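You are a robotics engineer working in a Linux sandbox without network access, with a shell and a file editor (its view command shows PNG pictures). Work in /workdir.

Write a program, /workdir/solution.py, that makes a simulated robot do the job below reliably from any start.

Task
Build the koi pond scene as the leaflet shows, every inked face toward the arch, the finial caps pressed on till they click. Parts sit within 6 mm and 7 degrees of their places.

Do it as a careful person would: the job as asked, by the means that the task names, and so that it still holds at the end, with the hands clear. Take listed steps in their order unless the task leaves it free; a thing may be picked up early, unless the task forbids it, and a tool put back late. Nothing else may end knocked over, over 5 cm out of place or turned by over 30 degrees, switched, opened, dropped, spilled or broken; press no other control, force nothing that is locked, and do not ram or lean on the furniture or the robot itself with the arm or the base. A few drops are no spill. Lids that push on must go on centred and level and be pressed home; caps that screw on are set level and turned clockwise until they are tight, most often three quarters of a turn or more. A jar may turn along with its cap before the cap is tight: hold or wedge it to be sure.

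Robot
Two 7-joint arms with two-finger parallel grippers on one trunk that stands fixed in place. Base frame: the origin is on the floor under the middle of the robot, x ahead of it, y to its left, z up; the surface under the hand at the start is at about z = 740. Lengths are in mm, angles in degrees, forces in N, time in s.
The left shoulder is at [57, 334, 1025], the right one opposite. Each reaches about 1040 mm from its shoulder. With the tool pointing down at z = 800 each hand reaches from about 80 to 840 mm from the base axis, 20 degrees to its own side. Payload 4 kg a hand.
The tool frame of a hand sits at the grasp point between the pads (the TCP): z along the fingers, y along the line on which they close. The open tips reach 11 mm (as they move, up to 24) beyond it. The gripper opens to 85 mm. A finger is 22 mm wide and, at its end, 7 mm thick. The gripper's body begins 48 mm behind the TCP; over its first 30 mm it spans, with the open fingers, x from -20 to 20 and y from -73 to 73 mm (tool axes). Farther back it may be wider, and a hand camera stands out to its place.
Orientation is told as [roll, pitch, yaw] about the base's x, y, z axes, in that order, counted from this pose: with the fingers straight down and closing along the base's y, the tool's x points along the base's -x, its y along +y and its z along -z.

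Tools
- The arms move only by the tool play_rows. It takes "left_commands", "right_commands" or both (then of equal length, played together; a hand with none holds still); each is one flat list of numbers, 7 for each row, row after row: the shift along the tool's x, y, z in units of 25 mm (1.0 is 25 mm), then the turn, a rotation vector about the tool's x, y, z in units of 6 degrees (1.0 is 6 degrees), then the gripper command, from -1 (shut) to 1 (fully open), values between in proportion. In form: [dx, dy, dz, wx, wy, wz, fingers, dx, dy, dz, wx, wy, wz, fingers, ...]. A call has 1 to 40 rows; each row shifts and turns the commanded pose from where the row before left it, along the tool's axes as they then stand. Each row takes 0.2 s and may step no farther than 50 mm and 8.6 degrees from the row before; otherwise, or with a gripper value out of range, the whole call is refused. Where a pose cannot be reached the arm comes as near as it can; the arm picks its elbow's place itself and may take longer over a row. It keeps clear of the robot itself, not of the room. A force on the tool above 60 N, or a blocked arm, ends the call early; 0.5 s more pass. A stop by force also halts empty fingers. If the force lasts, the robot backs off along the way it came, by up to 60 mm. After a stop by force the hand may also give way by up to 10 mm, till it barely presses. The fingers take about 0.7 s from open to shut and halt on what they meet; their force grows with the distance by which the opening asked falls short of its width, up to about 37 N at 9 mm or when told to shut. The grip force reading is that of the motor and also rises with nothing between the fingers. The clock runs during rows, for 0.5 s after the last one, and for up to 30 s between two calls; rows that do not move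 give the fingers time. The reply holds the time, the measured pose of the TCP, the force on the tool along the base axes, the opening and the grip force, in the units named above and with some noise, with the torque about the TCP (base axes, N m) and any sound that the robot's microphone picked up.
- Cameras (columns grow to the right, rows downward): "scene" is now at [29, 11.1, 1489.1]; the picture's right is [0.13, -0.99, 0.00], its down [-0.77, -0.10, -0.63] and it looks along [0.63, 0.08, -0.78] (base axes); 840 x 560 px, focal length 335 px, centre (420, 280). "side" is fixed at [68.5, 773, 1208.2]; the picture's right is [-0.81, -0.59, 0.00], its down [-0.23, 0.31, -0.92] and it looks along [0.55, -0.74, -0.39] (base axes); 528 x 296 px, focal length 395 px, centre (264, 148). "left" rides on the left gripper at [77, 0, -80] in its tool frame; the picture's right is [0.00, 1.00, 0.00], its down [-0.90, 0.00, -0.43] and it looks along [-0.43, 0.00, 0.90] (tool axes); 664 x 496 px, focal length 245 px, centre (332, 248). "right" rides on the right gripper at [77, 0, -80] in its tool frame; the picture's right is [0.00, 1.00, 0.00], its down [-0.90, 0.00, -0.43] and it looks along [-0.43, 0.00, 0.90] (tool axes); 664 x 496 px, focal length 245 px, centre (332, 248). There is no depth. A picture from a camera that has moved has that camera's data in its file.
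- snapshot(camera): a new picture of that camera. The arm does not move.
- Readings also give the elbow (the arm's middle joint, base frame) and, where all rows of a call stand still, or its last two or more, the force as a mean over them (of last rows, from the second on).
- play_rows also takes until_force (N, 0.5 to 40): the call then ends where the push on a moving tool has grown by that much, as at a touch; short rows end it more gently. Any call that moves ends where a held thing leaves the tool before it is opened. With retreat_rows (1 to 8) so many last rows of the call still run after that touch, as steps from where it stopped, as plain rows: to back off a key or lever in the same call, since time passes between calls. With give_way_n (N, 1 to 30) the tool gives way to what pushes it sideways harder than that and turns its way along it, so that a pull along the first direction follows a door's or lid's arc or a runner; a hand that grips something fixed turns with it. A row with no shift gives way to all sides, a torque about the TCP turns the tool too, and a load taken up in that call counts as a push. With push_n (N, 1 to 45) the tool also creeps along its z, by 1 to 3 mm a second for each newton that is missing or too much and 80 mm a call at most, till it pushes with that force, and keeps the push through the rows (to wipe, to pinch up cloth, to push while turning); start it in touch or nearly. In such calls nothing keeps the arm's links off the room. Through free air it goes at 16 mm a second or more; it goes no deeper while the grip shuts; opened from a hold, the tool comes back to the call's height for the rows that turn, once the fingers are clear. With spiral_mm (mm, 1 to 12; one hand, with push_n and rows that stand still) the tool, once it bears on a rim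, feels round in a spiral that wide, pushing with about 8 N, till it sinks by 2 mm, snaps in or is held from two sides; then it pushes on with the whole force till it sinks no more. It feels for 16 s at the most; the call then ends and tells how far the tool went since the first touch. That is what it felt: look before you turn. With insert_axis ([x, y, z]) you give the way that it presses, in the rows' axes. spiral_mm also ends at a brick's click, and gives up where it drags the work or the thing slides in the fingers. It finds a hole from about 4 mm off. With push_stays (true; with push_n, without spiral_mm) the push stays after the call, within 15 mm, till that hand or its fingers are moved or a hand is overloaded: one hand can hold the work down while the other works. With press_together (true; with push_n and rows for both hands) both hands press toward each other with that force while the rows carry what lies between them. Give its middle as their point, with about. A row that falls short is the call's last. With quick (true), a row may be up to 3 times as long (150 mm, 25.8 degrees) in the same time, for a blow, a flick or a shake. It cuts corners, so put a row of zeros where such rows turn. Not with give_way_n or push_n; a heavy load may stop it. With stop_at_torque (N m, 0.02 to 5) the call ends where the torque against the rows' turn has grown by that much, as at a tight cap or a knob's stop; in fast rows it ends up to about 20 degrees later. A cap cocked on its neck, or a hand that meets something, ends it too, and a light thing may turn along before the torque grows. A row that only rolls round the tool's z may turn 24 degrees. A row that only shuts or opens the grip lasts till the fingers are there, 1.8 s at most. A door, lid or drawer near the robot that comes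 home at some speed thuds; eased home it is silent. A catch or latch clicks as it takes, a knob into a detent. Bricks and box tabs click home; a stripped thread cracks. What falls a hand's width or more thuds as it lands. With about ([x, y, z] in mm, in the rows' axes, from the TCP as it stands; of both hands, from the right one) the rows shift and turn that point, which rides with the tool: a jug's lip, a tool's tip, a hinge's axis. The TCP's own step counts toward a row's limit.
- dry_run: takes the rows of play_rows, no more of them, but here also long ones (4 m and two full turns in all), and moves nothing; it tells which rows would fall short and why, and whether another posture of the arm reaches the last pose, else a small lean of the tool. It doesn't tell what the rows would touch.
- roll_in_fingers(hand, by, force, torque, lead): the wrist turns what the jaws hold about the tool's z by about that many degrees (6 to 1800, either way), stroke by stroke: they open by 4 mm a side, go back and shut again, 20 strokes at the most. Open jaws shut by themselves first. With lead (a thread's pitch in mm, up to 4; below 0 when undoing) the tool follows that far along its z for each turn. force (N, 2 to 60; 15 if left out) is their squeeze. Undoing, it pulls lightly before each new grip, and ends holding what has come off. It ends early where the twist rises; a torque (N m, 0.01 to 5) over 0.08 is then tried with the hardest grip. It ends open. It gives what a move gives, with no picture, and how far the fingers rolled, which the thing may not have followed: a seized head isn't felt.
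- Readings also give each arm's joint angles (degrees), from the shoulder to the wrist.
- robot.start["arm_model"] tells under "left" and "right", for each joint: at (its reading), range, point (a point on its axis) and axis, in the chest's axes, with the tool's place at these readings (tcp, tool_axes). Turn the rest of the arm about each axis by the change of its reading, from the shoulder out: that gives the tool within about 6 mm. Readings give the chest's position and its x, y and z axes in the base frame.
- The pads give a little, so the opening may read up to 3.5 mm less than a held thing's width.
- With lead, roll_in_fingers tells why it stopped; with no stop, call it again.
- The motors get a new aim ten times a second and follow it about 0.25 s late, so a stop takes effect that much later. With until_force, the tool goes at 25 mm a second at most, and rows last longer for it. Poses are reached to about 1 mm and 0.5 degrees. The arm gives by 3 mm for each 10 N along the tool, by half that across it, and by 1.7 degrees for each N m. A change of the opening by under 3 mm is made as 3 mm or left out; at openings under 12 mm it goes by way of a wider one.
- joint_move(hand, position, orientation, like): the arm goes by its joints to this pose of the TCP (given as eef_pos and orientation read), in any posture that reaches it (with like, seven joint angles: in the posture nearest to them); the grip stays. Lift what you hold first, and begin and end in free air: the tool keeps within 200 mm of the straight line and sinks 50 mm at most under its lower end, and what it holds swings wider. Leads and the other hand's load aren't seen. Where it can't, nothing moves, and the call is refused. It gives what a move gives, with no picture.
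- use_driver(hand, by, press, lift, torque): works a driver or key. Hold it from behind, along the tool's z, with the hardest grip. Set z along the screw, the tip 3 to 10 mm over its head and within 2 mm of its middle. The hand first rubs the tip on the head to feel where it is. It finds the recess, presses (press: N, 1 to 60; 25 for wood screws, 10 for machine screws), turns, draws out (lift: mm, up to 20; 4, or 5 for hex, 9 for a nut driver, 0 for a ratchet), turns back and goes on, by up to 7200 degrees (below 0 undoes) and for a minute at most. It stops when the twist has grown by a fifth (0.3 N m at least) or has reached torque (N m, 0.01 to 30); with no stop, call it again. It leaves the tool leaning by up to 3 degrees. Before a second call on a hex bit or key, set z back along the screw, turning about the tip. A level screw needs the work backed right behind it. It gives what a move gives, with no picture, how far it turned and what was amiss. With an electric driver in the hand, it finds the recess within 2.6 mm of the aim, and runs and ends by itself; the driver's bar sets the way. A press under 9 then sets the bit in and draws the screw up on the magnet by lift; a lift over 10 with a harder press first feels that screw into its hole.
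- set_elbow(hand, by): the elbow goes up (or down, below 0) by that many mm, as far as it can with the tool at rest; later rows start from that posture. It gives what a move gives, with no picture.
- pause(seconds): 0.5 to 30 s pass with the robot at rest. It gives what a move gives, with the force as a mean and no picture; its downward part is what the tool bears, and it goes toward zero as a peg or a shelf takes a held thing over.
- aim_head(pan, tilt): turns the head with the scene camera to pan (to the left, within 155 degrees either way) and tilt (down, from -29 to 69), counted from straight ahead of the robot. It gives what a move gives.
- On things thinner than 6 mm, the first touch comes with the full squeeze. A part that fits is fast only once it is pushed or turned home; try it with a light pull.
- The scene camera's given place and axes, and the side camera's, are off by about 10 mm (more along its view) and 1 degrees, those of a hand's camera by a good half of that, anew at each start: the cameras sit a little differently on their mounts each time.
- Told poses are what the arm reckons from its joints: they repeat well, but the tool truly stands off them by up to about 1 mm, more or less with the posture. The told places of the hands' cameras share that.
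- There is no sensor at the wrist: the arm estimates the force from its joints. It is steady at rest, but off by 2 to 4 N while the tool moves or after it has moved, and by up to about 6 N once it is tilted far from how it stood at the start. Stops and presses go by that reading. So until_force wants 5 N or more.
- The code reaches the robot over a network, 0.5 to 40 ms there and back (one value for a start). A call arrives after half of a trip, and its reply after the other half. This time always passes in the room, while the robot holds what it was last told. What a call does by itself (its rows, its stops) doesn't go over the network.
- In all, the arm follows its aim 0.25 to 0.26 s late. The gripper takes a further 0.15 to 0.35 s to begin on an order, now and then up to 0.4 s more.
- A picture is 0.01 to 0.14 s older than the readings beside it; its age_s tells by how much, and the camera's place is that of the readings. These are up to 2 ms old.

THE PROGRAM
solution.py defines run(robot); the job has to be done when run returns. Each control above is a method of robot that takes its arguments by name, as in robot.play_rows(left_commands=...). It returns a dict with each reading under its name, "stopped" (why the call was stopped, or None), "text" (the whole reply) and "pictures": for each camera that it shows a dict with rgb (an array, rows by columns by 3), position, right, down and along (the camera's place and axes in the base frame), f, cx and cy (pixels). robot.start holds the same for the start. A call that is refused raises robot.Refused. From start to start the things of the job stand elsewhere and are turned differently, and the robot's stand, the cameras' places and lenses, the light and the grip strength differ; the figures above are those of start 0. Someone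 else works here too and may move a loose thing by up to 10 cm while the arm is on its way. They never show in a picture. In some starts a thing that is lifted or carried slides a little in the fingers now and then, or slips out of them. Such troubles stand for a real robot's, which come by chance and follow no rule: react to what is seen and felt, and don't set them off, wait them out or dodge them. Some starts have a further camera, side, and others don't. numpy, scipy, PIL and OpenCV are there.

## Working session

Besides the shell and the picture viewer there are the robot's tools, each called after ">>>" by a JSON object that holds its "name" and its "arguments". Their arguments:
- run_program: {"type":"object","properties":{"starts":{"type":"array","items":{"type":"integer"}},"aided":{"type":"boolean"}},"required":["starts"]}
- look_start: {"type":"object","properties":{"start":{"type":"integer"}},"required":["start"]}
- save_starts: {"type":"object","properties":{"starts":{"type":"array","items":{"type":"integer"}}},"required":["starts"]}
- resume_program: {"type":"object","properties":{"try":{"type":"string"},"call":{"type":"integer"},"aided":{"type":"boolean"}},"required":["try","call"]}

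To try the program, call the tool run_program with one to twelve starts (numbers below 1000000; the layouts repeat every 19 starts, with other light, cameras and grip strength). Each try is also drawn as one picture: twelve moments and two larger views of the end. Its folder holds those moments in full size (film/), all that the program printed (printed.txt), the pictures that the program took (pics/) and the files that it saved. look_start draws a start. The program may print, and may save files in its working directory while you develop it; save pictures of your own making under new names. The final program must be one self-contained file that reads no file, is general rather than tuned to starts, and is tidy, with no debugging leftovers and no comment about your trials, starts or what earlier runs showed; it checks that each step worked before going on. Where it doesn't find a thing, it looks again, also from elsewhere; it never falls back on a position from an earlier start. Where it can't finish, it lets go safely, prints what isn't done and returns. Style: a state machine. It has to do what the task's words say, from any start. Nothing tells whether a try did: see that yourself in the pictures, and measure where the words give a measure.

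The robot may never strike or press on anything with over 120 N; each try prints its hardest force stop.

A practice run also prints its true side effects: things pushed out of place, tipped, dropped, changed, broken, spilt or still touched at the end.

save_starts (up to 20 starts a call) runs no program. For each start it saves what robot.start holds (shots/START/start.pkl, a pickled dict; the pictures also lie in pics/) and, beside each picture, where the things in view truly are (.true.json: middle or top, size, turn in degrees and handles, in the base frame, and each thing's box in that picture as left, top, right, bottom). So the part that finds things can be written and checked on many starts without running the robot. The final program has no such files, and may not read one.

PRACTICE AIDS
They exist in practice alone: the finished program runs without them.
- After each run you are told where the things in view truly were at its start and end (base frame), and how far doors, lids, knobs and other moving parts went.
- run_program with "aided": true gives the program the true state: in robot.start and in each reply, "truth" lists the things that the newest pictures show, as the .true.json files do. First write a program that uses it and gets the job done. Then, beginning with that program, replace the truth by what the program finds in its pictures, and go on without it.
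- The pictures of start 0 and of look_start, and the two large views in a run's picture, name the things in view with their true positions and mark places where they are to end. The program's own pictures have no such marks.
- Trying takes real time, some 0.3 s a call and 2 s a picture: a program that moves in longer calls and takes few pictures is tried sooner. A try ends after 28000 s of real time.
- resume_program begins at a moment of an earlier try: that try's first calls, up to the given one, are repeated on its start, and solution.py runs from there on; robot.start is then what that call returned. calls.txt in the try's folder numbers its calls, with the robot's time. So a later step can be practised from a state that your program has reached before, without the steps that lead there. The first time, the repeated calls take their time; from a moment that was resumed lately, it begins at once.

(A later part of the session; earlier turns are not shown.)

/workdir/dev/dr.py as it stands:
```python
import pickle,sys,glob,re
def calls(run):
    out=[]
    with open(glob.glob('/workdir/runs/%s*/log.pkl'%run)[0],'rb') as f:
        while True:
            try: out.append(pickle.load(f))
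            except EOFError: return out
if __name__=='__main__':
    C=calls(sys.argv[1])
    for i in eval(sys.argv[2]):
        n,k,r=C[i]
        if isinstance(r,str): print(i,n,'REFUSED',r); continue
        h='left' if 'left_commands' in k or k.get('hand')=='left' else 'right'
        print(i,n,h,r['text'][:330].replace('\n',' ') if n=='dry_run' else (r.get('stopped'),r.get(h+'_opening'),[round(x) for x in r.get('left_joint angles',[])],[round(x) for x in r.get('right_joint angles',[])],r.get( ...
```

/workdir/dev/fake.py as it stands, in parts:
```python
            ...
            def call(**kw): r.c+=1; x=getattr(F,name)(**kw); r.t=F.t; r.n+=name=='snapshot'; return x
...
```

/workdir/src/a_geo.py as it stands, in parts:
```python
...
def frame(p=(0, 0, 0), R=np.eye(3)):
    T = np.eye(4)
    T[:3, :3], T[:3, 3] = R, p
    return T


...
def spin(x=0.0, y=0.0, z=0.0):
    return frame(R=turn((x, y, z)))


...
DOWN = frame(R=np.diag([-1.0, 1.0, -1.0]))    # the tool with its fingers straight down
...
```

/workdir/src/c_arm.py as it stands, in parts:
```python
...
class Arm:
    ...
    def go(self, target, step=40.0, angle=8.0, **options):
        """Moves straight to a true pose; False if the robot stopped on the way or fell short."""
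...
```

```bash
cd /workdir; cat src/f_eyes.py src/d_parts.py
```

```text
# ---------------------------------------------------------------- looking for things

FOUND = 0.38                                  # the score from which a match counts
ANY_WAY = np.full(6, 4.0)                     # how a loose thing may be moved for a closer fit
ON_GROUND = np.array([3, 3, 0, 0, 0, 3.0])    # the same if it lies at a known height


class Scout:
    """Finds the base and the parts with the hands' cameras."""
    RACK_VIEWS = [(-10, 250, (330, 45, 0)), (60, 280, (230, 50, -10)), (20, 250, (300, 35, 20)), (-50, 250, (300, 55, -20)), (0, 300, (420, 50, 0))]
    GROUND_VIEWS = [(-150, -120, (330, 65, 0)), (130, -250, (300, 75, 0)), (-150, 150, (330, 65, 0)), (-120, -380, (330, 70, 0)),
                    (0, -130, (280, 80, 0)), (0, 140, (280, 80, 0)), (50, -420, (330, 70, 0)), (0, 400, (330, 70, 0))]

    def __init__(self, scene, pilot):
        self.scene, self.pilot, self.rig = scene, pilot, scene.rig

    def look_at(self, point, spots, subject=None):
        """Pictures of a point from the free hand on its side."""
        arm = self.rig.left if put(inv(self.scene.base), point)[1] > 60 else self.rig.right
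        poses = [looking(point, *spot) for spot in spots]
        if self.scene.holder is arm or min(arm.slack(T) for T in poses) < min(self.rig.other(arm).slack(T) for T in poses) - 150:
            arm = self.rig.other(arm)
        self.pilot.make_room(arm, *poses)
        return [view for view in (self.pilot.watch(arm, point, spot, subject) for spot in spots) if view]

    def seek(self, views, part, turns, low, high, free=ANY_WAY):
        """The part's pose within a region, as Model.sweep takes it, or None."""
        hidden = self.scene.sight(part)
        body = part.model.cloud[part.model.cloud[:, 2] > 2]
        for pose, score in part.model.seek(views, turns, low, high, free, hidden, [self.scene.taken(view, part) for view in views]):
            if score > part.sure and all(box_gap(box[None], put(inv(T) @ pose, body), 0) > -5 for T, box in self.scene.boards):
                return part.model.faced(views, pose, hidden)
        return None

    def scan_rack(self, side):
        """Finds the parts that stand in the rack on one side of the base."""
        parts = [part for part in self.scene.parts if part.side == side and self.scene.pose(part) is None]
        for x, y, spot in self.RACK_VIEWS:
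            if all(part.seen is not None for part in parts):
                break
            for view, part in itertools.product(self.look_at(put(self.scene.base, (x, y * side, 35)), [spot]), parts[::-1]):
                if part.seen is None:
                    part.seen = self.find_standing(view, part)
        found = [part for part in parts if part.seen is not None]
        for first, second in itertools.combinations(found, 2):
            if first.model is second.model and first.seen[1, 3] > second.seen[1, 3]:
                first.seen, second.seen = second.seen, first.seen     # the outer twin goes to the far seat
        for part in found:
            self.scene.note_slot(part)

    def find_standing(self, view, part):
        """Where a part stands in its rack, or None."""
        taken = cKDTree([pose[:3, 3] for _, pose in self.scene.known()] or [(0, 0, 0)])
        batches = [self.scene.base @ twist(mesh(x + span(-45, 45, 2.5), part.side * (y + span(-45, 45, 2.5)), -RACK, 0, 0, 0))
                   for x in (-160, -70, 20, 110) for y in (175, 265, 355)]
        batches = [poses[taken.query(poses[:, :3, 3])[0] > 35] for poses in batches]
        pose, score = part.shown.match([view], batches, np.array([3, 3, 0, 0, 0, 0]), self.scene.sight(part, self.scene.top - RACK))
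        return pose if score > FOUND else None

    def scan_ground(self, views):
        """Looks for the beam and the caps from one place after the other, till all are known."""
        for x, y, spot in views:
            parts = [part for part in self.scene.parts if len(part.rests) and self.scene.pose(part) is None]
            point = put(self.scene.base, (x, y, -BASE_SIZE[2]))
            for view, part in itertools.product(self.look_at(point, [spot]) if parts else (), parts):
                reach = np.array([150, 230, 0]) + part.model.size / 2 * np.array([1, 1, 0])
                part.seen = self.seek([view], part, part.rests, point - reach, point + reach, ON_GROUND)

    def find_leaflet(self):
        """Measures where the leaflet stands; till then the hands keep far from it."""
        base, corner = self.scene.base, leaflet_corner()
        batches = [base @ twist(mesh(span(115, 230, 2), span(-310, -80, 2), MAT[0, 2], 0, 0, yaw)) @ spin(y=30) for yaw in span(-9, 9, 3)]
        for view in self.look_at(put(base, (160, -180, 0)), [(300, 72, 0)]):
            pose, score = corner.match([view], batches, np.array([1, 3, 1, 0.2, 0.2, 1]), lambda view, X: np.zeros(len(X), bool))
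            if score > 0.5:
                self.scene.leaflet = inv(base) @ pose, 4

    def find_again(self, view, part, reach):
        """Looks for a part within some mm of where it was last seen, at the same height; True if it is there."""
        loose, R, steps = part.strayed or len(part.rests), part.seen[:3, :3], span(-reach, reach, 1.5)
        free = ON_GROUND * (1, 1, 1, 1, 1, 1 if loose else 0.1)
        rise = 0 if loose else self.scene.top - RACK - part.seen[2, 3]
        pose, score = part.shown.match([view], [twist(mesh(steps, steps, rise, 0, 0, 0)) @ part.seen], np.r_[free[:3] @ R ** 2, free[3:] @ R ** 2],
                                       self.scene.sight(part, -np.inf if loose else self.scene.top - RACK))
        if score > FOUND:
            part.seen = pose
        return score > FOUND

    def find_in_rack(self, part):
        """Takes a close look at a part in its rack; True if it is there."""
        spots = (220, 45, 0), (250, 55, -25 * part.side)
        there = any(self.find_again(view, part, 15) for spot in spots for view in self.look_at(put(part.seen, part.model.middle), [spot], part))
        if there:
            self.scene.note_slot(part)
        return there

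    def find_loose(self, part, point):
        """The pose of a part that lies, leans or stands about a point, or None."""
        distance, ground = np.clip(part.model.size + 170, 200, 280), self.scene.top + MAT[0, 2]
        spots = [(distance, 82, 0), (distance, 52, 55), (distance, 35, 0), (distance, 52, -55)][:4 if part.strayed else 2]
        views = self.look_at(np.r_[point[:2], ground + (40 if part.strayed else 15)], spots)
        reach = 100 + part.model.size / 2
        if len(views) < 2:
            return None
        for low, high in ((-2, 60), (60, 170)) if part.strayed else ((-1, 11),):
            pose = self.seek(views, part, part.attitudes() if part.strayed else part.rests, np.r_[point[:2] - reach, ground + low],
                             np.r_[point[:2] + reach, ground + high], ANY_WAY if part.strayed else ON_GROUND + (0, 0, 3, 0, 0, 0))
            if pose is not None:
                return pose
        return None

    def find_seated(self, view, part):
        """Where a picture shows the part at its seat, or None."""
        seat, hidden = self.scene.base @ part.seat, self.scene.sight(part, self.scene.top)
        low, high = (part.model.match([view], [seat @ twist(mesh(0, span(-3, 3, 1.5), heights, 0, 0, 0))], part.play, hidden)
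                     for heights in (0, span(4, 14, 2)))
        pose, score = high if high[1] > low[1] + 0.15 else low
        return pose if score > FOUND else None

    def gauge(self, views):
        """Measures how far the held part has slid between the fingers."""
        part, tool, hidden = self.scene.held, self.scene.holder.pose, self.scene.sight(self.scene.held, self.scene.top)
        pad = shift(z=TIP - 8)
        step = np.clip(200 / part.model.size, 1, 5)
        for far, wide in (4.5, 3 * step), (18, 24):
            slides = span(-far, far, 1.5 if far < 5 else 2)
            batches = [tool @ pad @ twist(mesh(slides, 0, slides, 0, roll, 0)) @ inv(self.scene.grasp @ pad) for roll in span(-wide, wide, step)]
            pose, score = part.model.match(views, batches, part.play, hidden)
            if score > FOUND + (0.1 if far < 5 else 0):
                self.scene.grasp = inv(part.model.faced(views, pose, hidden) if part.strayed else pose) @ tool
                return
        raise Trouble(f'the {part.name} is not seen in the fingers')

    def gauge_afresh(self, views):
        """Measures how the held part sits in the fingers, however it may have tipped."""
        part, tool = self.scene.held, self.scene.holder.pose
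        pose = self.scene.pose(part)
        X = put(pose, part.model.cloud)
        turns = turn(mesh(*[(-10, 0, 10)] * 3))[:, None] @ turn(np.outer(span(-75, 75, 15), tool[:3, 1])) @ pose[:3, :3]
        margin = part.model.size / 2
        pose = self.seek(views, part, turns.reshape(-1, 3, 3), X.min(0) - margin, np.r_[X.max(0)[:2] + margin, X[:, 2].min() + 40])
        if pose is None:
            raise Trouble(f'the {part.name} is not seen in the fingers')
        self.scene.grasp = inv(pose) @ tool


# ---------------------------------------------------------------- the kit
# A standing part's frame has its origin in the middle of the tab, level with the top of the board
# that it stands in; x points away from its inked face, y to the left and z up.

TAB = 13.5                                    # how deep the parts stand in their holes
RACK = 3.0                                    # how much lower the racks' tops are than the base's
MAT = np.array([(-185, -370, -29), (115, 345, -20.0)])   # the plate under the kit, as a box in the base's frame
POST_TOP, PEG_TOP = 115.0, 140.0
BEAM_SIZE = np.array([22.0, 244.0, 16.0])
CAP_RADIUS = 9.7


def mirrored(points):
    return [(-y, z) for y, z in points[::-1]]


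def oval(y, z, a, b, start, end):
    return [(y + a * np.cos(t), z + b * np.sin(t)) for t in np.radians(span(start, end, 15))]


def rings(*levels):
    return [(x, y, z) for radius, z in levels for x, y in oval(0, 0, radius, radius, 0, 345)]


def foot(width, tab):
    """A lower edge, from left to right in y, with its tab."""
    side = [(tab / 2 - 1, -TAB), (tab / 2, 3 - TAB), (tab / 2, 0), (width / 2, 0)]
    return mirrored(side) + side


def sky():
    return Flat('beige', [('beige', foot(172, 120) + oval(0, 100, 86, 25.5, 0, 180) + [(-86, 0)])],
                [('sun', oval(-18.5, 93.5, 19, 19, 30, 360))])


def wave(ink, height, scallops):
    crest = [(86 - 172 * t / scallops, height - 10 * abs(np.sin(np.pi * t))) for t in span(0, scallops, 0.125)]
    return Flat(ink, [(ink, crest[-1:] + foot(172, 120) + crest[:1]), (None, crest)], [(ink, [(y, z - 2.8) for y, z in crest])])


def pebbles():
    ys = span(-80.5, 80.5, 2.3)[::-1]
    tops = [12 + (13 if k % 2 else 10.5) * np.sqrt(np.clip(1 - ((ys - 22 * (k - 3)) / 14.5) ** 2, 0, 1)) for k in range(7)]
    return Flat('grey', [('grey', foot(159, 120) + list(zip(ys, np.max(tops, 0))) + [(-79.5, 0)])])


def koi(ink, fins, rise, facing):
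    body = [(5, 42.9), (14, 44.1), (22, 46.6), (27, 50.1), (28.3, 54.3), (27.4, 58.2), (23, 61.6), (17.4, 63.3), (10.8, 63.7), (4, 63.2)]
    lines = [(ink, body), (fins, [(4, 63.2), (-7.2, 64.6), (-7.9, 55.4)]), (ink, [(-7.9, 55.4), (-17.9, 43.2)]),
             (fins, [(-17.9, 43.2), (-29.2, 42.9), (-23.4, 37.4), (-20.9, 27.1), (-16.7, 37.1)]),
             (ink, [(-16.7, 37.1), (-11.4, 40.1), (-5, 41.9)])]
    lines = [(name, [(y, z + rise) for y, z in line]) for name, line in lines]
    lines += [('stalk', [(-5, 41.9 + rise), (-5, 9.5), (-10, 0)]), (ink, foot(20, 16)), ('stalk', [(10, 0), (5, 9.5), (5, 42.9 + rise)])]
    spots = [(fins, oval(y, z + rise, 3.7, 3.7, 0, 360)) for y, z in ((9.7, 58), (-3.8, 53.5))]
    if facing < 0:
        lines, spots = ([(name, mirrored(line)) for name, line in some[::-1]] for some in (lines, spots))
    return Flat(ink, lines, spots)


def lily():
    petals = [(4, 21), (10.3, 20), (17.3, 23.2), (22, 30.8), (13.4, 31.7), (13.7, 40.8), (5.3, 37.2), (0, 45.8)]
    stem = [(10, 0), (4, 8), (4, 21)]
    return Flat('pink', [('pink', foot(20, 16)), ('reed', stem), ('pink', petals + mirrored(petals[:-1])), ('reed', mirrored(stem))])


def reed():
    blades = [(15.3, 59), (17.6, 86), (5.3, 49), (4.7, 67), (0, 108.5), (-4.9, 67), (-5.9, 58), (-17.4, 94), (-15.7, 63.5), (-11, 0)]
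    return Flat('reed', [('reed', foot(22, 16) + blades)])


def post(bottom):
    peg = rings(*[(3.75, z) for z in span(POST_TOP, PEG_TOP - 2, 7)], (2.4, PEG_TOP))
    return Solid(('lacquer', mesh((-7, 7), (-7, 7), (bottom, POST_TOP))), ('peg', peg))


def beam():
    return Solid(('lacquer', mesh((-0.5, 0.5), (-0.5, 0.5), (0, 1)) * BEAM_SIZE))


def cap():
    return Solid(('gold', rings((CAP_RADIUS, 0), (CAP_RADIUS, 7), (CAP_RADIUS, 14), (4, 20))), ('gold', rings((4, 20), (0.7, 26))))


def leaflet_corner():
    """The leaflet's lower right corner, with its drawing of the scene from above."""
    return Flat('white', [(None, [(0, 0), (160, 0), (160, 90), (0, 90), (0, 0)])],
                [('peg', [(152.8, 22), (152.8, 80.5), (68.7, 80.5), (68.7, 22)]), ('red', [(66.5, 21.5), (66.5, 12.5), (155.3, 12.5), (155.3, 21.5)])])


# A hold is the tool's pose in a part's frame, with the width between the fingers and what speaks against it.
# Its kind is 'usual', 'faces' or 'edges', or 'aside' if it serves only to move the part.
Hold = collections.namedtuple('Hold', 'pose width cost kind')


def pinch(y, z, lean, side):
    """The tool's pose with its fingertips at (0, y, z), closing along x and leaning toward one side."""
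    return shift(0, y, z) @ spin(x=-side * lean) @ spin(z=90 * side) @ DOWN @ shift(z=-TIP)


def face_holds(cloud, closing, kind):
    """Holds from all round on the two faces that lie across the y axis of the rotation `closing`."""
    across = cloud @ closing[:, 1]
    width, boxes = np.ptp(across), hand_boxes(np.ptp(across) + 8)
    for angle in range(0, 360, 15):
        R = closing @ turn((0, angle, 0))
        X = cloud @ R
        face = X[across > across.max() - 0.1]
        for x, depth in mesh(span(face[:, 0].min(), face[:, 0].max(), 7), (11, 20, 31)):
            strip = face[np.abs(face[:, 0] - x) < 11]
            tips = np.array([x, across.max() - width / 2, strip[:, 2].min() + depth])
            pad = strip[strip[:, 2] < tips[2]]
            if len(pad) > 8 and box_gap(boxes, X - tips + (0, 0, TIP), 4) > 3:
                cost = 2 + max(0, 26 - len(pad)) / 6 + norm(pad.mean(0) - face.mean(0)) / 35
                yield Hold(frame(R @ tips, R) @ shift(z=-TIP), width, cost, kind)


def edge_holds(polygon):
    """Holds on two opposite edges of a board, from either face; the fingertips are level with that face."""
    rim = np.vstack([polygon, trace(polygon, 1.0)[0]])
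    for roll, side in mesh((0, 90, 180, 270), (90, -90)):
        R = turn((roll, 0, 0)) @ turn((0, side, 0))
        x, y, _ = (rim @ R).T
        for centre in span(x.min() - 6, x.max() + 6, 3):
            pad, wider = np.abs(x - centre) < 11, np.abs(x - centre) < 13.5
            low, high = y[pad].min(), y[pad].max()
            one, other = x[pad & (y < low + 0.6)], x[pad & (y > high - 0.6)]
            skew = max(one.min() - other.max(), other.min() - one.max())
            if 7 < high - low < OPEN - 7 and skew < 0.12 * (high - low) and np.ptp(y[wider]) < high - low + 1.5:
                cost = 3 + abs(centre - x.mean()) / 30 + (high - low) / 60 - min(max(np.ptp(one), np.ptp(other)), 20) / 10
                yield Hold(frame(R @ (centre, (low + high) / 2, -Flat.HALF), R) @ shift(z=-tip_at(high - low)), high - low, cost, 'edges')


class Part:
    """A part of the kit and its seat in the base's frame.

    A subclass tells how thick it is between the fingers and how much wider they open, how deep it goes in,
    how it may be held, from where it is watched at its seat and along which axes it may slide in the grip.
    """
    stage = 0                                 # the parts of earlier stages have to be in before it
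    side = 0                                  # of the base, on which its rack stands
    tab = np.zeros((0, 3))                    # points on its tab as it stood in the rack
    turns = (0,)                              # about z, which make no difference at the seat
    rests = ()                                # how it lies when it is unpacked
    shown = None                              # its looks in the rack, if they differ
    sure = 0.45                               # the score from which it counts as found where it may be anywhere

    def __init__(self, name, model, seat, hole=None):
        self.name, self.model, self.seat, self.hole = name, model, seat, hole
        self.shown = self.shown or model
        self.seen = None                      # its pose when it was last seen
        self.near = None                      # where to look for it when it is lost
        self.strayed = False                  # whether it may lie any way up
        self.seated = False
        self.failures = 0
        self.shunned = []                     # the arms and their poses with which something went wrong

    def twins(self, pose):
        """The poses that cannot be told from this one."""
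        return [pose]

    def lose(self, near):
        self.seen, self.near, self.strayed, self.seated, self.shown = None, near, True, False, self.model


class Cutout(Part):
    """A flat part that waits in a rack on one side of the base."""
    width, spare, depth, spots = 3.0, 17, TAB, [(225, 30, 0)]
    play = np.array([0, 3, 3, 3, 0, 0])

    def __init__(self, name, model, hole, side, hold, leans):
        """It is held at the point `hold` of its face; the tool's lean lies between two, the first of them the better."""
        super().__init__(name, model, shift(*HOLES[hole][:2]), hole)
        self.side, self.hold, self.leans = side, hold, np.linspace(*leans, abs(leans[1] - leans[0]) // 4 + 1)

    def attitudes(self):
        return attitudes(12, span(0, 348, 12)) @ turn((0, -90, 0))

    def usual_holds(self, arm):
        return [Hold(pinch(*self.hold, lean, arm.side), self.width, 0.12 * k, 'usual') for k, lean in enumerate(self.leans) if arm.side == self.side]

    def other_holds(self):
        return [hold for side in (90, -90) for hold in face_holds(self.model.cloud, turn((0, 0, side)), 'faces')] + list(edge_holds(self.model.polygon))


class Post(Cutout):
    stage, width, spots = 1, 14.0, [(230, 30, 0)]
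    play = np.array([0.2, 3, 3, 3, 0, 0])
    shown = post(0)

    def attitudes(self):
        return attitudes(8, (0, 30, 60))

    def twins(self, pose):
        return [pose @ spin(z=angle) for angle in ((0, 90, 180, 270) if self.strayed else (0,))]

    def other_holds(self):
        return list(face_holds(self.model.cloud, turn((0, 0, 90)), 'faces'))


class Beam(Part):
    stage, width, spare, depth, spots = 2, BEAM_SIZE[0], 14, PEG_TOP - POST_TOP, [(260, 15, -35), (260, 15, 35)]
    play = np.array([1, 3, 3, 2, 0, 0.4])
    rests = turn(mesh(0, 0, span(-90, 85, 5)))

    def attitudes(self):
        return attitudes(6, (0, 90)) @ turn((90, 0, 0))

    def twins(self, pose):
        return [pose @ spin(z=angle) @ over for angle in (0, 180) for over in (np.eye(4), shift(z=BEAM_SIZE[2]) @ spin(y=180))]

    def usual_holds(self, arm):
        return [Hold(pinch(0, 2.5 + 11 * np.sin(np.radians(lean)), lean, arm.side), self.width, 0.12 * k, 'usual') for k, lean in enumerate((10, 20, 0))]

    def other_holds(self):
        return [*face_holds(self.model.cloud, turn((0, 0, 90)), 'faces'), *face_holds(self.model.cloud, turn((90, 0, 0)), 'aside')]


class Cap(Part):
    stage, width, spare, depth, spots = 3, 2 * CAP_RADIUS, 9, PEG_TOP - POST_TOP - BEAM_SIZE[2], []
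    play = np.array([0.5, 0.5, 3, 0, 0, 0])
    turns, sure = range(-180, 180, 15), 0.65
    rests = np.array([*turn(mesh(0, 0, span(0, 345, 15))) @ turn((0, 90, 0)), np.eye(3)])

    def attitudes(self):
        return attitudes(15, (0,))

    def twins(self, pose):
        """Its x axis points as far down as it can, unless it stands upright."""
        down = np.degrees(np.arctan2(-pose[2, 1], -pose[2, 0]))
        return [pose @ spin(z=angle) for angle in (range(0, 360, 30) if pose[2, 2] > 0.8 else (down,))]

    def usual_holds(self, arm):
        """Across the cap, leaning toward its point, which faces the hand's camera."""
        return [Hold(shift(CAP_RADIUS - 1.5 - 11 * np.sin(np.radians(lean)), 0, 2 + 11 * np.cos(np.radians(lean))) @ spin(y=lean + 90) @ spin(z=180) @ shift(z=-TIP),
                     self.width, 0.12 * k, 'usual') for k, lean in enumerate((20, 28, 12, 4, 35, 90, 65))]

    def other_holds(self):
        """For a cap that lies awkwardly: across it, also askew or by its rim alone, or from end to end."""
        ways = [(z, skew, self.width, 1 + abs(z - 7) / 6 + abs(skew) / 12) for z, skew in mesh((7, 0, -5, 15), (0, 20, -20))] + [(13, 90, 26, 5)]
        holds = []
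        for (z, skew, width, cost), (over, lean, roll) in itertools.product(ways, mesh((0, 180), (0, 25, -25), (0, 12, -12))):
            T = spin(z=roll) @ spin(y=90) @ spin(z=skew + over) @ spin(y=lean)
            lowest = put(T, mesh((-11, 11), (-width / 2 - 12, width / 2 + 12), 0))[:, 0].max()
            if lowest < 7:
                holds.append(Hold(shift(CAP_RADIUS - 1.5 - lowest, 0, z) @ T @ shift(z=-TIP), width, cost + lowest / 3, 'aside'))
        return holds


def kit():
    """The parts in the leaflet's order."""
    reeds, lilies, posts, caps = reed(), lily(), post(-TAB), cap()
    return [Cutout('left reed', reeds, 5, -1, (0, 58), (25, 57)),
            Cutout('right reed', reeds, 6, -1, (0, 62), (4, 32)),
            Cutout('sky', sky(), 0, 1, (8, 98), (20, 44)),
            Cutout('blue wave', wave('blue', 70, 4), 1, 1, (75, 35), (60, 48)),
            Cutout('orange koi', koi('orange', 'white', 18, -1), 7, -1, (0, 66), (12, 48)),
            Cutout('white koi', koi('white', 'sun', 18, 1), 8, -1, (0, 66), (4, 36)),
            Cutout('teal wave', wave('teal', 52.5, 5), 2, 1, (70, 28), (54, 46)),
            Cutout('yellow koi', koi('yellow', 'white', 0, -1), 9, -1, (0, 48), (12, 48)),
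            Cutout('red koi', koi('red', 'white', 0, 1), 10, -1, (0, 48), (4, 36)),
            Cutout('green wave', wave('green', 36.5, 6), 3, 1, (0, 21), (2, 14)),
            Cutout('left lily', lilies, 11, -1, (0, 27), (8, 40)),
            Cutout('right lily', lilies, 12, -1, (0, 27), (4, 36)),
            Cutout('pebbles', pebbles(), 4, 1, (62, 9), (24, 40)),
            Post('left post', posts, 13, -1, (0, 80), (12, 48)),
            Post('right post', posts, 14, -1, (0, 80), (4, 28)),
            Beam('beam', beam(), shift(SOCKETS[0][0], 0, POST_TOP)),
            Cap('left cap', caps, shift(*SOCKETS[0], POST_TOP + BEAM_SIZE[2])),
            Cap('right cap', caps, shift(*SOCKETS[1], POST_TOP + BEAM_SIZE[2]))]
```

```bash
cd /workdir; cat dev/fake.py dev/rec.py dev/mk.py
```

```text
"""kinematic stand-in: python fake.py start [seed]"""
import sys, pickle, types, time
from logv import *
OFF=[(0,0),(-50,-50),(0,-100),(0,50),(-100,-100),(-50,-100),(0,-100),(0,-100),(-50,0),(50,-50),(50,-100),(-100,0),(-150,-50),(-50,0),(-100,0),(-50,50),(-50,0),(-100,-150),(0,50)]
RACKPOS={'left reed':(85,-335),'right reed':(85,-175),'sky':(85,255),'blue wave':(25,255),'teal wave':(-35,255),'green wave':(-95,255),'pebbles':(-155,255),'white koi':(10,-165),'yellow koi':(10,-250),'orange koi':(10,-335),'red koi':(-65,-335),'left lily':(-65,-250),'right lily':(-65,-170),'left post':(85,-282),'right post':(85,-228)}
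LEAF={3:(173,-192),11:(133,-190),13:(145,-205),15:(135,-252)}
CAPS={3:[(-117,-335,240),(133.8,-243.4,208)],11:[(-120,-250,30),(137,-214,0)],13:[(-120,-250,130),(180,-335,270)],15:[(-120,-250,200),(165,-295,270)]}
def play(s,seed=0,job=None,caps=None,only=None,prep=None):
    ns={}; d='/workdir/tmp/f%d_%d'%(s,seed); os.makedirs(d,exist_ok=True); os.chdir(d)
    exec(compile(source(job).replace("def _ckpt(self):","def _ckpt(self):\n    return"),'sol','exec'),ns); g=types.SimpleNamespace(**ns); rng=np.random.default_rng(seed*100+s)
    put,shift,spin,inv,frame,norm=g.put,g.shift,g.spin,g.inv,g.frame,g.norm
    st=pickle.load(open('/workdir/shots/%d/start.pkl'%s,'rb')); B=shift(615+OFF[s][0],100+OFF[s][1],769)
    body=g.Rig(types.SimpleNamespace(start=st)); kit=g.kit(); T={}
    for p in kit:
        if p.name in RACKPOS: T[p.name]=B@shift(*RACKPOS[p.name],-3)
    T['beam']=B@shift(-150-10*rng.random(),rng.uniform(-20,20),-20)@spin(z=rng.choice([0,0,-15,20]))
    caps=caps or CAPS.get(s)
    for k,n in enumerate(('left cap','right cap')):
        while True:
            c=caps[k] if caps else (rng.uniform(-180,-95),rng.uniform(-340,-150),rng.uniform(0,360)) if k==0 or rng.random()<.75 else (rng.uniform(130,200),rng.uniform(-320,-215),rng.uniform(0,360))
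            T[n]=B@shift(*c[:2],-20 if c[0]<115 else -29)@spin(z=c[2])@(np.eye(4) if c[2]==0 else shift(z=9.7)@frame(R=kit[-1].rests[0])); X=put(inv(B)@T[n],kit[-1].model.cloud)
            if caps or ((X[:,0].max()<-85.5 or X[:,0].min()>115) and (k==0 or norm((T[n]-T['left cap'])[:3,3])>38)): break
    models={p.name:p.model for p in kit}
    class Fake:
        class Refused(Exception): pass
        def __init__(f):
            f.start=st; f.t=0; f.q={a.name:a.read('joint angles') for a in body.arms}; f.T={a.name:a.chain(f.q[a.name])[0] for a in body.arms}; f.op={'left':85.,'right':85.}; f.held={}; f.drop=None; f.floor=-29
            f.start={**st,**f.reply()}
        def reply(f,text='',stopped=None):
            r={'time_s':f.t,'text':text,'stopped':stopped,'chest position':st['chest position'],'chest axes':st['chest axes']}
            for n in f.q:
                r.update({n+'_eef_pos':f.T[n][:3,3].round(2),n+'_orientation':g.Rotation.from_matrix((f.T[n]@g.DOWN)[:3,:3]).as_euler('xyz',degrees=True),n+'_joint angles':f.q[n],n+'_opening':round(f.op[n],1),n+'_wrist_force':np.zeros(3),n+'_grasp_force':0})
            return r
        def step(f,n,q,goal):
            a=getattr(body,n); low,high=a.model['range'].T
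            for k in range(25):
                tool,points,axes=a.chain(q); miss=np.r_[goal[:3,3]-tool[:3,3],5*g.turn_of(goal@inv(tool))]
                if norm(miss)<.1: return q,True
                J=np.vstack([np.radians(np.cross(axes,tool[:3,3]-points)).T,5*axes.T]); w=np.clip(np.minimum(q-low,high-q)/25,.02,1)
                undo=w[:,None]*J.T@inv(J*w@J.T+.02*np.eye(6)); ease=(np.clip(low+25-q,0,None)-np.clip(q-high+25,0,None))*.1*(k==0); s=undo@miss+ease-undo@J@ease
                q=np.clip(q+s/max(1,np.abs(s).max()/10),low,high)
            return q,norm(miss)<3
        def meets(f,n,q):
            def bones(n,q):
                tool,P,_=getattr(body,n).chain(q); W=put(tool,(0,0,-309)); E=P[3]; return np.vstack([np.linspace(E,W,9),np.linspace(W,put(tool,(0,0,-110)),5)])
            o='left' if n=='right' else 'right'; return g.cKDTree(bones(o,f.q[o])).query(bones(n,q))[0].min()<112
        def rows(f,kw):
            n='left' if 'left_commands' in kw else 'right'; return n,np.reshape(kw[n+'_commands'],(-1,7))
        def dry_run(f,**kw):
            n,rows=f.rows(kw); q,A=f.q[n],f.T[n]
            if len(rows)>40: raise f.Refused('long')
            for r in rows:
                Z=A@g.twist(np.r_[r[:3]*25,r[3:6]*6]); m=int(max(norm(r[:3])*25/40,norm(r[3:6])*6/8))+1
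                for t in np.arange(1,m+1)/m:
                    q,ok=f.step(n,q,g.between(A,Z,t))
                    if not ok or f.meets(n,q): return f.reply('would fall short')
                A=Z
            return f.reply('ok')
        def play_rows(f,until_force=None,**kw):
            n,rows=f.rows(kw); A=f.T[n]; text=''; f.t+=.5
            assert len(rows)<=40 and norm(rows[:,:3],axis=1).max()<=2 and norm(rows[:,3:6],axis=1).max()*6<=8.6
            for r in rows:
                A=A@g.twist(np.r_[r[:3]*25,r[3:6]*6]); f.t+=.2
                if n in f.held and 'cap' in f.held[n][0] and until_force and r[:3]@A[2,:3]<0:
                    P=inv(B)@A@f.held[n][1]
                    if P[2,2]>.99 and 110<P[2,3]<133: 
                        text='heard: snap' if until_force>15 else ''; return f.reply(text,'force')
                if until_force and n not in f.held and r[:3]@A[2,:3]<0 and put(inv(B)@A,g.mesh(0,(-f.op[n]/2,f.op[n]/2),g.tip_at(f.op[n])))[:,2].min()<f.floor:
                    f.T[n]=shift(z=f.floor-put(inv(B)@A,g.mesh(0,(-f.op[n]/2,f.op[n]/2),g.tip_at(f.op[n])))[:,2].min())@A; return f.reply(text,'force')
                if f.drop and n in f.held and f.drop(f,n): f.held.pop(n); f.op[n]=0; return f.reply(text,'the held thing left the tool')
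                q,ok=f.step(n,f.q[n],A); f.q[n]=q; f.T[n]=getattr(body,n).chain(q)[0] if not ok else A
                if not ok: return f.reply('short','short')
                w=(r[6]+1)*42.5
                if n in f.held:
                    T[f.held[n][0]]=f.T[n]@f.held[n][1]
                    if w>f.op[n]:
                        name=f.held.pop(n)[0]; P=inv(B)@T[name]
                        if put(P,models[name].cloud)[:,2].min()<-18: T[name]=shift(z=-20-put(P,models[name].cloud)[:,2].min())@T[name]
                    else: continue
                if w<f.op[n]:
                    for name,m in sorted(models.items(),key=lambda x:norm(put(T[x[0]],x[1].middle)-f.T[n][:3,3])):
                        X=put(inv(f.T[n])@T[name],m.cloud); X=X[(abs(X[:,0])<11)&(X[:,2]<g.tip_at(w if w>30 else 20)+.5)&(X[:,2]>-14)&(abs(X[:,1])<f.op[n]/2)]
                        if len(X) and np.ptp(X[:,1])>w: w=np.ptp(X[:,1]); f.held[n]=(name,inv(f.T[n])@T[name]); break
                f.op[n]=w
            return f.reply(text)
        def joint_move(f,hand,position,orientation,like):
            goal=frame(position,g.Rotation.from_euler('xyz',orientation,degrees=True).as_matrix())@g.DOWN; q,e=getattr(body,hand).posture(goal,np.array(like))
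            if e<0 or f.meets(hand,q): raise f.Refused('no')
            f.q[hand],f.T[hand]=q,goal; f.t+=8
            if hand in f.held: T[f.held[hand][0]]=goal@f.held[hand][1]
            return f.reply()
        def pause(f,seconds): f.t+=seconds+.5; return f.reply()
        def snapshot(f,camera):
            C=f.T[camera]@g.CAMERA; return {**f.reply(),'pictures':{camera:dict(rgb=np.zeros((496,664,3),np.uint8),position=C[:3,3],right=C[:3,0],down=C[:3,1],along=C[:3,2],f=245.,cx=332,cy=248)}}
    F=Fake()
    def update(self,arm,view):
        self.support=self.expected=100; self.x[38:]=np.r_[B[:3,3],0]
    g.Tracker.update=update; ns['find_base']=lambda v,t:np.r_[B[:3,3],0]
    def seen(model,view,P,hid):
        n=len(model.outline(view,P,hid)[0]); return .8 if n>.3*len(model.contour(put(inv(P),view.eye))[0]) else .1
    def names(model): return [p.name for p in ns['_J'][0].scene.parts if model in (p.model,p.shown)]
    def match(self,views,batches,free,hid):
        C=np.vstack(batches); N=names(self)
        if not N: return (B@shift(*LEAF.get(s,(160,-200)),-29)@spin(y=30),.8)
        d=[norm(C[:,:3,3]-T[n][:3,3],axis=1).min() for n in N]; P=T[N[int(np.argmin(d))]]; return (P,seen(self,views[0],P,hid)) if min(d)<8 else (C[0],0.)
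    g.Model.match=match; ns['_hook'](g.Model,'match',ns['_m'])
    def seek(self,views,turns,low,high,free,hid,taken):
        J=ns['_J'][0]; best=(frame(low),0.)
        for n in names(self):
            X=put(T[n],self.cloud); P=T[n]
            if any(p is not J.part and p.model is self and norm((P-Q)[:3,3])<5 for p,Q in J.scene.known()): continue
            if (X[:,:2].min(0)>low[:2]).all() and (X[:,:2].max(0)<high[:2]).all() and low[2]-(2 if len(views)>1 else 10)<X[:,2].min()<high[2]+2 and np.mean([seen(self,v,P,hid) for v in views])>.44:
                if (len(turns)>100 or abs(turns[:,2]@P[2,:3]).max()>.9): best=(P,.8)
        return [best]
    g.Model.seek=seek; ns['_SEEKS']=False; ns['_hook'](g.Model,'seek',ns['_seek']); g.Flat.faced=lambda self,views,pose,hid:pose
    g.Model.refine=lambda self,views,pose,free,hid:pose
    class R:
        def __init__(r,f): r.f=io.BytesIO(); r.start=f.start; r.Refused=f.Refused; r.n=r.c=r.t=0
        def __getattr__(r,name):
            def call(**kw): r.c+=1; x=getattr(F,name)(**kw); r.t=F.t; r.n+=name=='snapshot'; return x
            return call
    ns['Rec']=R
    if only:
        def setup(job):
            for k,p in enumerate(job.scene.parts):
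                if k not in only and k<max(only): p.seated=True; T[p.name]=B@p.seat
                elif k not in only: p.failures=99
            for p in job.scene.parts[:15]: p.tab=put(B@shift(*RACKPOS[p.name],-3),p.model.cloud[p.model.cloud[:,2]<-1]*(0,1,0))
        ns['setup']=setup
    if prep: prep(ns,T,B,F)
    out=io.StringIO(); t0=time.time()
    with contextlib.redirect_stdout(out): ns['run'](F)
    N=open('notes.txt').read()
    print(s,seed,'t %.0f'%F.t,'real %.0f'%(time.time()-t0),'swings',N.count('joint_move'),'noroute',N.count('no route'),'|',out.getvalue().split('Not done')[0].replace('Trouble: ','').replace('\n',' | ')[:500],[p.name for k,p in enumerate(ns['_J'][0].scene.parts) if not p.seated and (not only or k in only)],flush=True)
    return ns
if __name__=='__main__':
    for s in eval(sys.argv[1]+','): play(s,int(sys.argv[2]) if len(sys.argv)>2 else 0,only=eval(sys.argv[3]) if len(sys.argv)>3 else None)


# ---- development recorder
import pickle as _pk, time as _tm, sys as _sys, traceback as _tb
np.set_printoptions(precision=2, suppress=True, linewidth=200)
class Rec:
    def __init__(s, robot):
        s.r = robot; s.start = robot.start; s.Refused = robot.Refused; s.f = open('log.pkl', 'wb'); s.n = 0; s.t = 0; s.c = 0
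        _pk.dump(('start', {}, {k: v for k, v in robot.start.items() if k != 'pictures'}), s.f)
    def __getattr__(s, name):
        def f(**kw):
            s.c += 1
            try: r = getattr(s.r, name)(**kw)
            except s.r.Refused as e:
                _pk.dump((name, kw, str(e)), s.f); raise
            s.t = r.get('time_s', s.t); q = dict(r)
            if name == 'snapshot':
                s.n += 1
                q['pictures'] = {c: {**p, 'rgb': cv2.imencode('.png', np.asarray(p['rgb']))[1]} for c, p in r['pictures'].items()}
            _pk.dump((name, kw, q), s.f); s.f.flush()
            return r
        return f
_LOG = [None]; _J = [None]; _MATCHES = []; _T0 = _tm.time()
def note(*a):
    r = _J[0].rig.robot
    print('%4d %6.1f' % (r.c, r.t), *a, file=_LOG[0]); _LOG[0].flush()
def rel(T):
    D = inv(_J[0].scene.base) @ T; return np.r_[D[:3, 3], turn_of(D)]
def _hook(cls, name, after=None, before=None):
    f = getattr(cls, name)
    def g(self, *a, **k):
        if before: before(self, *a, **k)
        r = f(self, *a, **k)
        if after: after(self, r, *a, **k)
        return r
    g.__name__ = name; setattr(cls, name, g)
def _m(self, r, views, *a, **k):
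    J = _J[0]; n = ([p.name for p in J.scene.parts if self in (p.model, p.shown)] + ['leaflet'])[0].split('left ')[-1]
    _MATCHES.append((J.rig.robot.n, self, views, r[0], r[1], a[-1], n)); note('    match', n, len(views), '%.2f' % r[1], rel(r[0]))
    if len(_MATCHES) > 3 and not _KEEP: del _MATCHES[0]
_KEEP = False
def _look(self, r):
    t = self.rig.tracker; r.n = self.rig.robot.n
    if _SEEKS: _pk.dump(({k: v for k, v in vars(r).items() if k != 'rgb'}, t.base), open('views.pkl', 'ab'))
    note('  look', self.name, '#%d' % r.n, t.support, t.expected, t.x[38:], 'err', put(self.error, self.told[:3, 3]) - self.told[:3, 3], 'q', self.read('joint angles').round().astype(int))
def _call(self, r, tool, **k):
    t = r['text']; snd = [l for l in t.split('\n') if 'sound' in l.lower() or 'heard' in l.lower() or 'click' in l.lower() or 'thud' in l.lower()]
    h = k.get('hand') or ('left' if 'left_commands' in k else 'right')
    if r['stopped'] or snd or tool == 'joint_move' or 'push_n' in k or 'until_force' in k:
        note('   ', tool, h, {a: b for a, b in k.items() if 'commands' not in a and a not in ('position', 'orientation', 'like', 'hand')}, str(r['stopped'])[:90], snd, 'F', r[h + '_wrist_force'], 'op', r[h + '_opening'], 'z', r[h + '_eef_pos'][2], 'q', np.round(r[h + '_joint angles']).astype(int))
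def _grip(self, r, w):
    if w < 80: note('    grip', self.name, w, self.opening, self.read('grasp_force'))
def _state(n):
    def b(self, *a):
        x = ''
        if self.scene.held is not None and self.about is not None:
            D = inv(self.seat) @ self.scene.pose(self.part); x = np.r_[D[:3, 3], turn_of(D)]
        if n == 'recover' and not isinstance(a[0], Trouble): _tb.print_exception(a[0], file=_LOG[0]); print('CRASH')
        note(n.upper(), self.part.name if self.part else '', *a, x, 'real %d' % (_tm.time() - _T0))
    _hook(Job, n, before=b)
def _plan(self, r):
    if r == self.pick: note('  plan', self.arm.name, self.hold.kind, 'w %.1f' % self.hold.width, 'off', self.offset, 'tips', put(self.hold.pose, (0, 0, TIP)), 'z', (self.part.seen @ self.hold.pose)[:3, 2], 'part', rel(self.part.seen))
def _cons(self, r): note('  about', self.about)
def _gauge(self, r, *a, **k):
    J = _J[0]; D = inv(self.scene.grasp @ inv(J.hold.pose)); E = inv(self.scene.base @ J.part.seat) @ self.scene.pose(J.part)
    note('  gauge slide', np.r_[D[:3, 3], turn_of(D)], 'at', np.r_[E[:3, 3], turn_of(E)])
def _route(self, r, arm, goal, *a, **k):
    if r is None: note('    no route', arm.name, rel(goal)[:3] if arm.rig.tracker.placed else '', 'slack %.0f' % arm.slack(goal))
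def _seek(self, r, views, *a, **k):
    r = r[0]; J = _J[0]; n = [p.name for p in J.scene.parts if self in (p.model, p.shown)][0].split('left ')[-1]
    _MATCHES.append((J.rig.robot.n, self, views, r[0], r[1], a[-2], n)); note('    seek', n, len(views), '%.2f' % r[1], rel(r[0]), 'low %.1f' % (put(r[0], self.cloud)[:, 2].min() - J.scene.top + 20), 'real %d' % (_tm.time() - _T0))
    if not _KEEP: _pk.dump(dict(views=[dict(vars(v)) for v in views], args=a[:4], part=n, found=r, **_snap(J)), open('seek%d_%d.pkl' % (J.rig.robot.c, len(_MATCHES)), 'wb')) if _SEEKS and len(views) > 1 else None
_SEEKS = True
_hook(Model, 'match', _m); _hook(Model, 'seek', _seek); _hook(Arm, 'look', _look); _hook(Rig, 'call', _call); _hook(Arm, 'grip', _grip); _hook(Job, 'plan', _plan); _hook(Job, 'consider', _cons); _hook(Scout, 'gauge', _gauge); _hook(Scout, 'gauge_afresh', _gauge); _hook(Pilot, 'route', _route)
for _n in 'find_base survey search locate plan pick consider carry align insert release feel recover finish check press press_home present set_down hand_over give_up inspect'.split():
    if hasattr(Job, _n): _state(_n)
_PF = 'seen near strayed seated failures tab'.split()
def _snap(self):
    r = self.rig.robot; t = self.tracker; P = self.scene.parts
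    return dict(tr={k: v for k, v in vars(t).items() if k != 'hidden'}, parts=[{**{k: getattr(p, k) for k in _PF}, 'plain': p.shown is p.model} for p in P], racks=self.scene.racks, leaflet=self.scene.leaflet,
             arms=[(a.aim, a.width) for a in self.rig.arms], start={k: v for k, v in r.start.items() if k != 'pictures'}, state={k: v for k, v in self.rig.state.items() if k != 'pictures'},
             index=P.index(self.part) if self.part else None, arm=self.arm and self.arm.name, hold=self.hold and tuple(self.hold), offset=self.offset, about=self.about, held=self.scene.held is not None, sgrasp=self.scene.grasp, swidth=self.scene.width)
def _ckpt(self):
    _pk.dump(_snap(self), open('ck%d.pkl' % self.rig.robot.c, 'wb'))
for _n in 'choose carry align feel consider plan hand_over'.split():
    if hasattr(Job, _n): _hook(Job, _n, before=_ckpt)
RESUME = None
def _load(job, d):
    vars(job.tracker).update(d['tr']); job.scene.racks = d['racks'] if isinstance(d['racks'], dict) else dict(zip((-1, 1), d['racks'])); job.scene.leaflet = d.get('leaflet', job.scene.leaflet)
    for p, f in zip(job.scene.parts, d['parts']):
        vars(p).update({k: f[k] for k in _PF if k in f})
        if f['plain']: p.shown = p.model
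    for a, (aim, w) in zip(job.rig.arms, d['arms']): a.aim, a.width = aim, w
    job.part = None if d['index'] is None else job.scene.parts[d['index']]; job.arm = d['arm'] and getattr(job.rig, d['arm']); job.hold, job.offset, job.about = d['hold'] and Hold(*d['hold']), d['offset'], d['about']
    if d['held']: job.scene.held, job.scene.holder, job.scene.grasp, job.scene.width = job.part, job.arm, d['sgrasp'], d['swidth']
    return job
def _restore(robot):
    import glob
    d = _pk.load(open(glob.glob('/workdir/runs/%s/ck%d.pkl' % RESUME)[0], 'rb'))
    r = Rec(robot); r.start = {**d['start'], **d['state']}; r.c = RESUME[1]; r.f.seek(0); r.f.truncate(); _pk.dump(('start', {}, r.start), r.f)
    return _load(Job(r), d)
def go_on(job, state):
    job.find_base = getattr(job, state); job.run()
def setup(job): pass
def run(robot):
    _LOG[0] = open('notes.txt', 'w'); job = _J[0] = _restore(robot) if RESUME else Job(Rec(robot)); setup(job)
    try: main(job)
    except Exception: _tb.print_exc(file=_LOG[0]); _LOG[0].flush(); print(_tb.format_exc()[-600:])
def main(job): job.run()
import sys; sys.path.insert(0,'/workdir/dev')
from logv import source
s=source(sys.argv[1] if len(sys.argv)>1 else None); compile(s,'s','exec'); open('/workdir/solution.py','w').write(s)
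```

```bash
cd /workdir/dev; export OMP_NUM_THREADS=1 OPENBLAS_NUM_THREADS=1; (timeout 400 python fake.py 15 > ../tmp/f15.out 2>&1 &) ; cat nl.py | head -30; cat dq.py; ls; cat > j5.py <<'E'
def main(job):
    r=job.rig.robot; A=job.rig.right
    def show(x): print(x['time_s'], x['stopped'], x['right_elbow'], x['right_joint angles'], x['right_eef_pos'], x['right_orientation'], repr(x['text'][-300:]))
    for by in (300,-60,-100,300,300):
        show(job.rig.call('set_elbow',hand='right',by=by))
    A.aim=A.told
    A.go(frame((500,-50,900))@spin(x=35)@spin(z=-90)@DOWN); show(job.rig.state)
    for by in (300,-100,300):
        show(job.rig.call('set_elbow',hand='right',by=by))
E
python mk.py j5.py
```

```text
"""compact notes: nl.py run [from call] [to call] [flags]"""
import sys,re,glob
f=glob.glob('/workdir/runs/'+sys.argv[1]+'*/notes.txt')[0]; a,b=(int(x) for x in (sys.argv[2:4]+['0','99999'][len(sys.argv[2:4]):])); fl=sys.argv[4] if len(sys.argv)>4 else ''
def num(m): return ' '.join('%g'%round(float(x),1 if abs(float(x))<10 else 0) for x in m.group(1).split()).replace('-0 ','0 ').join('[]')
out=[]
for l in open(f):
    w=l.split()
    if not w or not w[0].isdigit(): out.append('\n'+l.rstrip()); continue
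    if not a<=int(w[0])<=b: continue
    t=' '.join(w[2:]); t=re.sub(r' ?real \d+','',t); t=re.sub(r'\[([-\d\. e+]+)\]',num,t)
    if w[2]=='look':
        if 'l' in fl: out.append(' | '+' '.join(w[3:7]))
    elif w[2]=='about' or w[2]=='gauge' and 'g' not in fl: continue
    elif w[2]=='play_rows':
        if 'f' in fl or 'thud' in t or 'left the' in t or 'until_force' not in t or 'pop' in t: out.append(' | '+t.split(' q [')[0][10:].replace('the commanded pose is now the','')[:170])
    elif w[2]=='joint_move': out.append(' | SWING '+w[3])
    elif w[2]=='grip':
        if 'f' in fl: out.append(' | '+t)
    elif w[2].isupper():
        k=w[2]
        out.append('\n%s %s'%(w[0],t.split(' [')[0]) if k in('LOCATE','RECOVER','SEARCH','PRESENT') else ' | %s@%s'%(k,w[0]))
    elif w[2]=='match' and 'm' not in fl: out.append(' '+re.search(r' (\d\.\d\d) ',t).group(1))
    else: out.append(' | '+t)
print(''.join(out))
from dr import *
import numpy as np
C=calls(sys.argv[1]); h=sys.argv[2]; last=None; a,b=map(int,sys.argv[3:5])
for i,(n,k,r) in enumerate(C):
    if isinstance(r,str) or h+'_elbow' not in r or not a<=i<=b: continue
    q=np.array(r[h+'_joint angles'])
    if last is None or np.abs(q-last).max()>35 or n=='joint_move' and k['hand']==h:
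        last=q; print(i,'S' if n=='joint_move' else '',*q.round().astype(int),'| e',*np.round(r[h+'_elbow']).astype(int),'| p',*np.round(r[h+'_eef_pos']).astype(int),'| o',*np.round(r[h+'_orientation']).astype(int))
cal1.py
cal2.py
cal3.py
cal4.py
cal5.py
dd.py
dq.py
dr.py
e1.py
e2.py
e3.py
e4.py
e5.py
e6.py
e7.py
ed.py
ev.py
ev2.py
ev3.py
ev4.py
fake.py
fd.py
g.py
gp.py
gp2.py
h1.py
h2.py
h3.py
h4.py
h5.py
h6.py
h7.py
h8.py
h9.py
j1.py
j2.py
j3.py
lf.py
lf2.py
lf3.py
lib0.py
lib1.py
logv.py
mk.py
mv.py
nl.py
ov.py
rec.py
rows.py
rr.py
rv.py
sk.py
sv.py
t1.py
t10.py
t11.py
t12.py
t13.py
t2.py
t3.py
t4.py
t5.py
t6.py
t7.py
t8.py
t9.py
v.py
```

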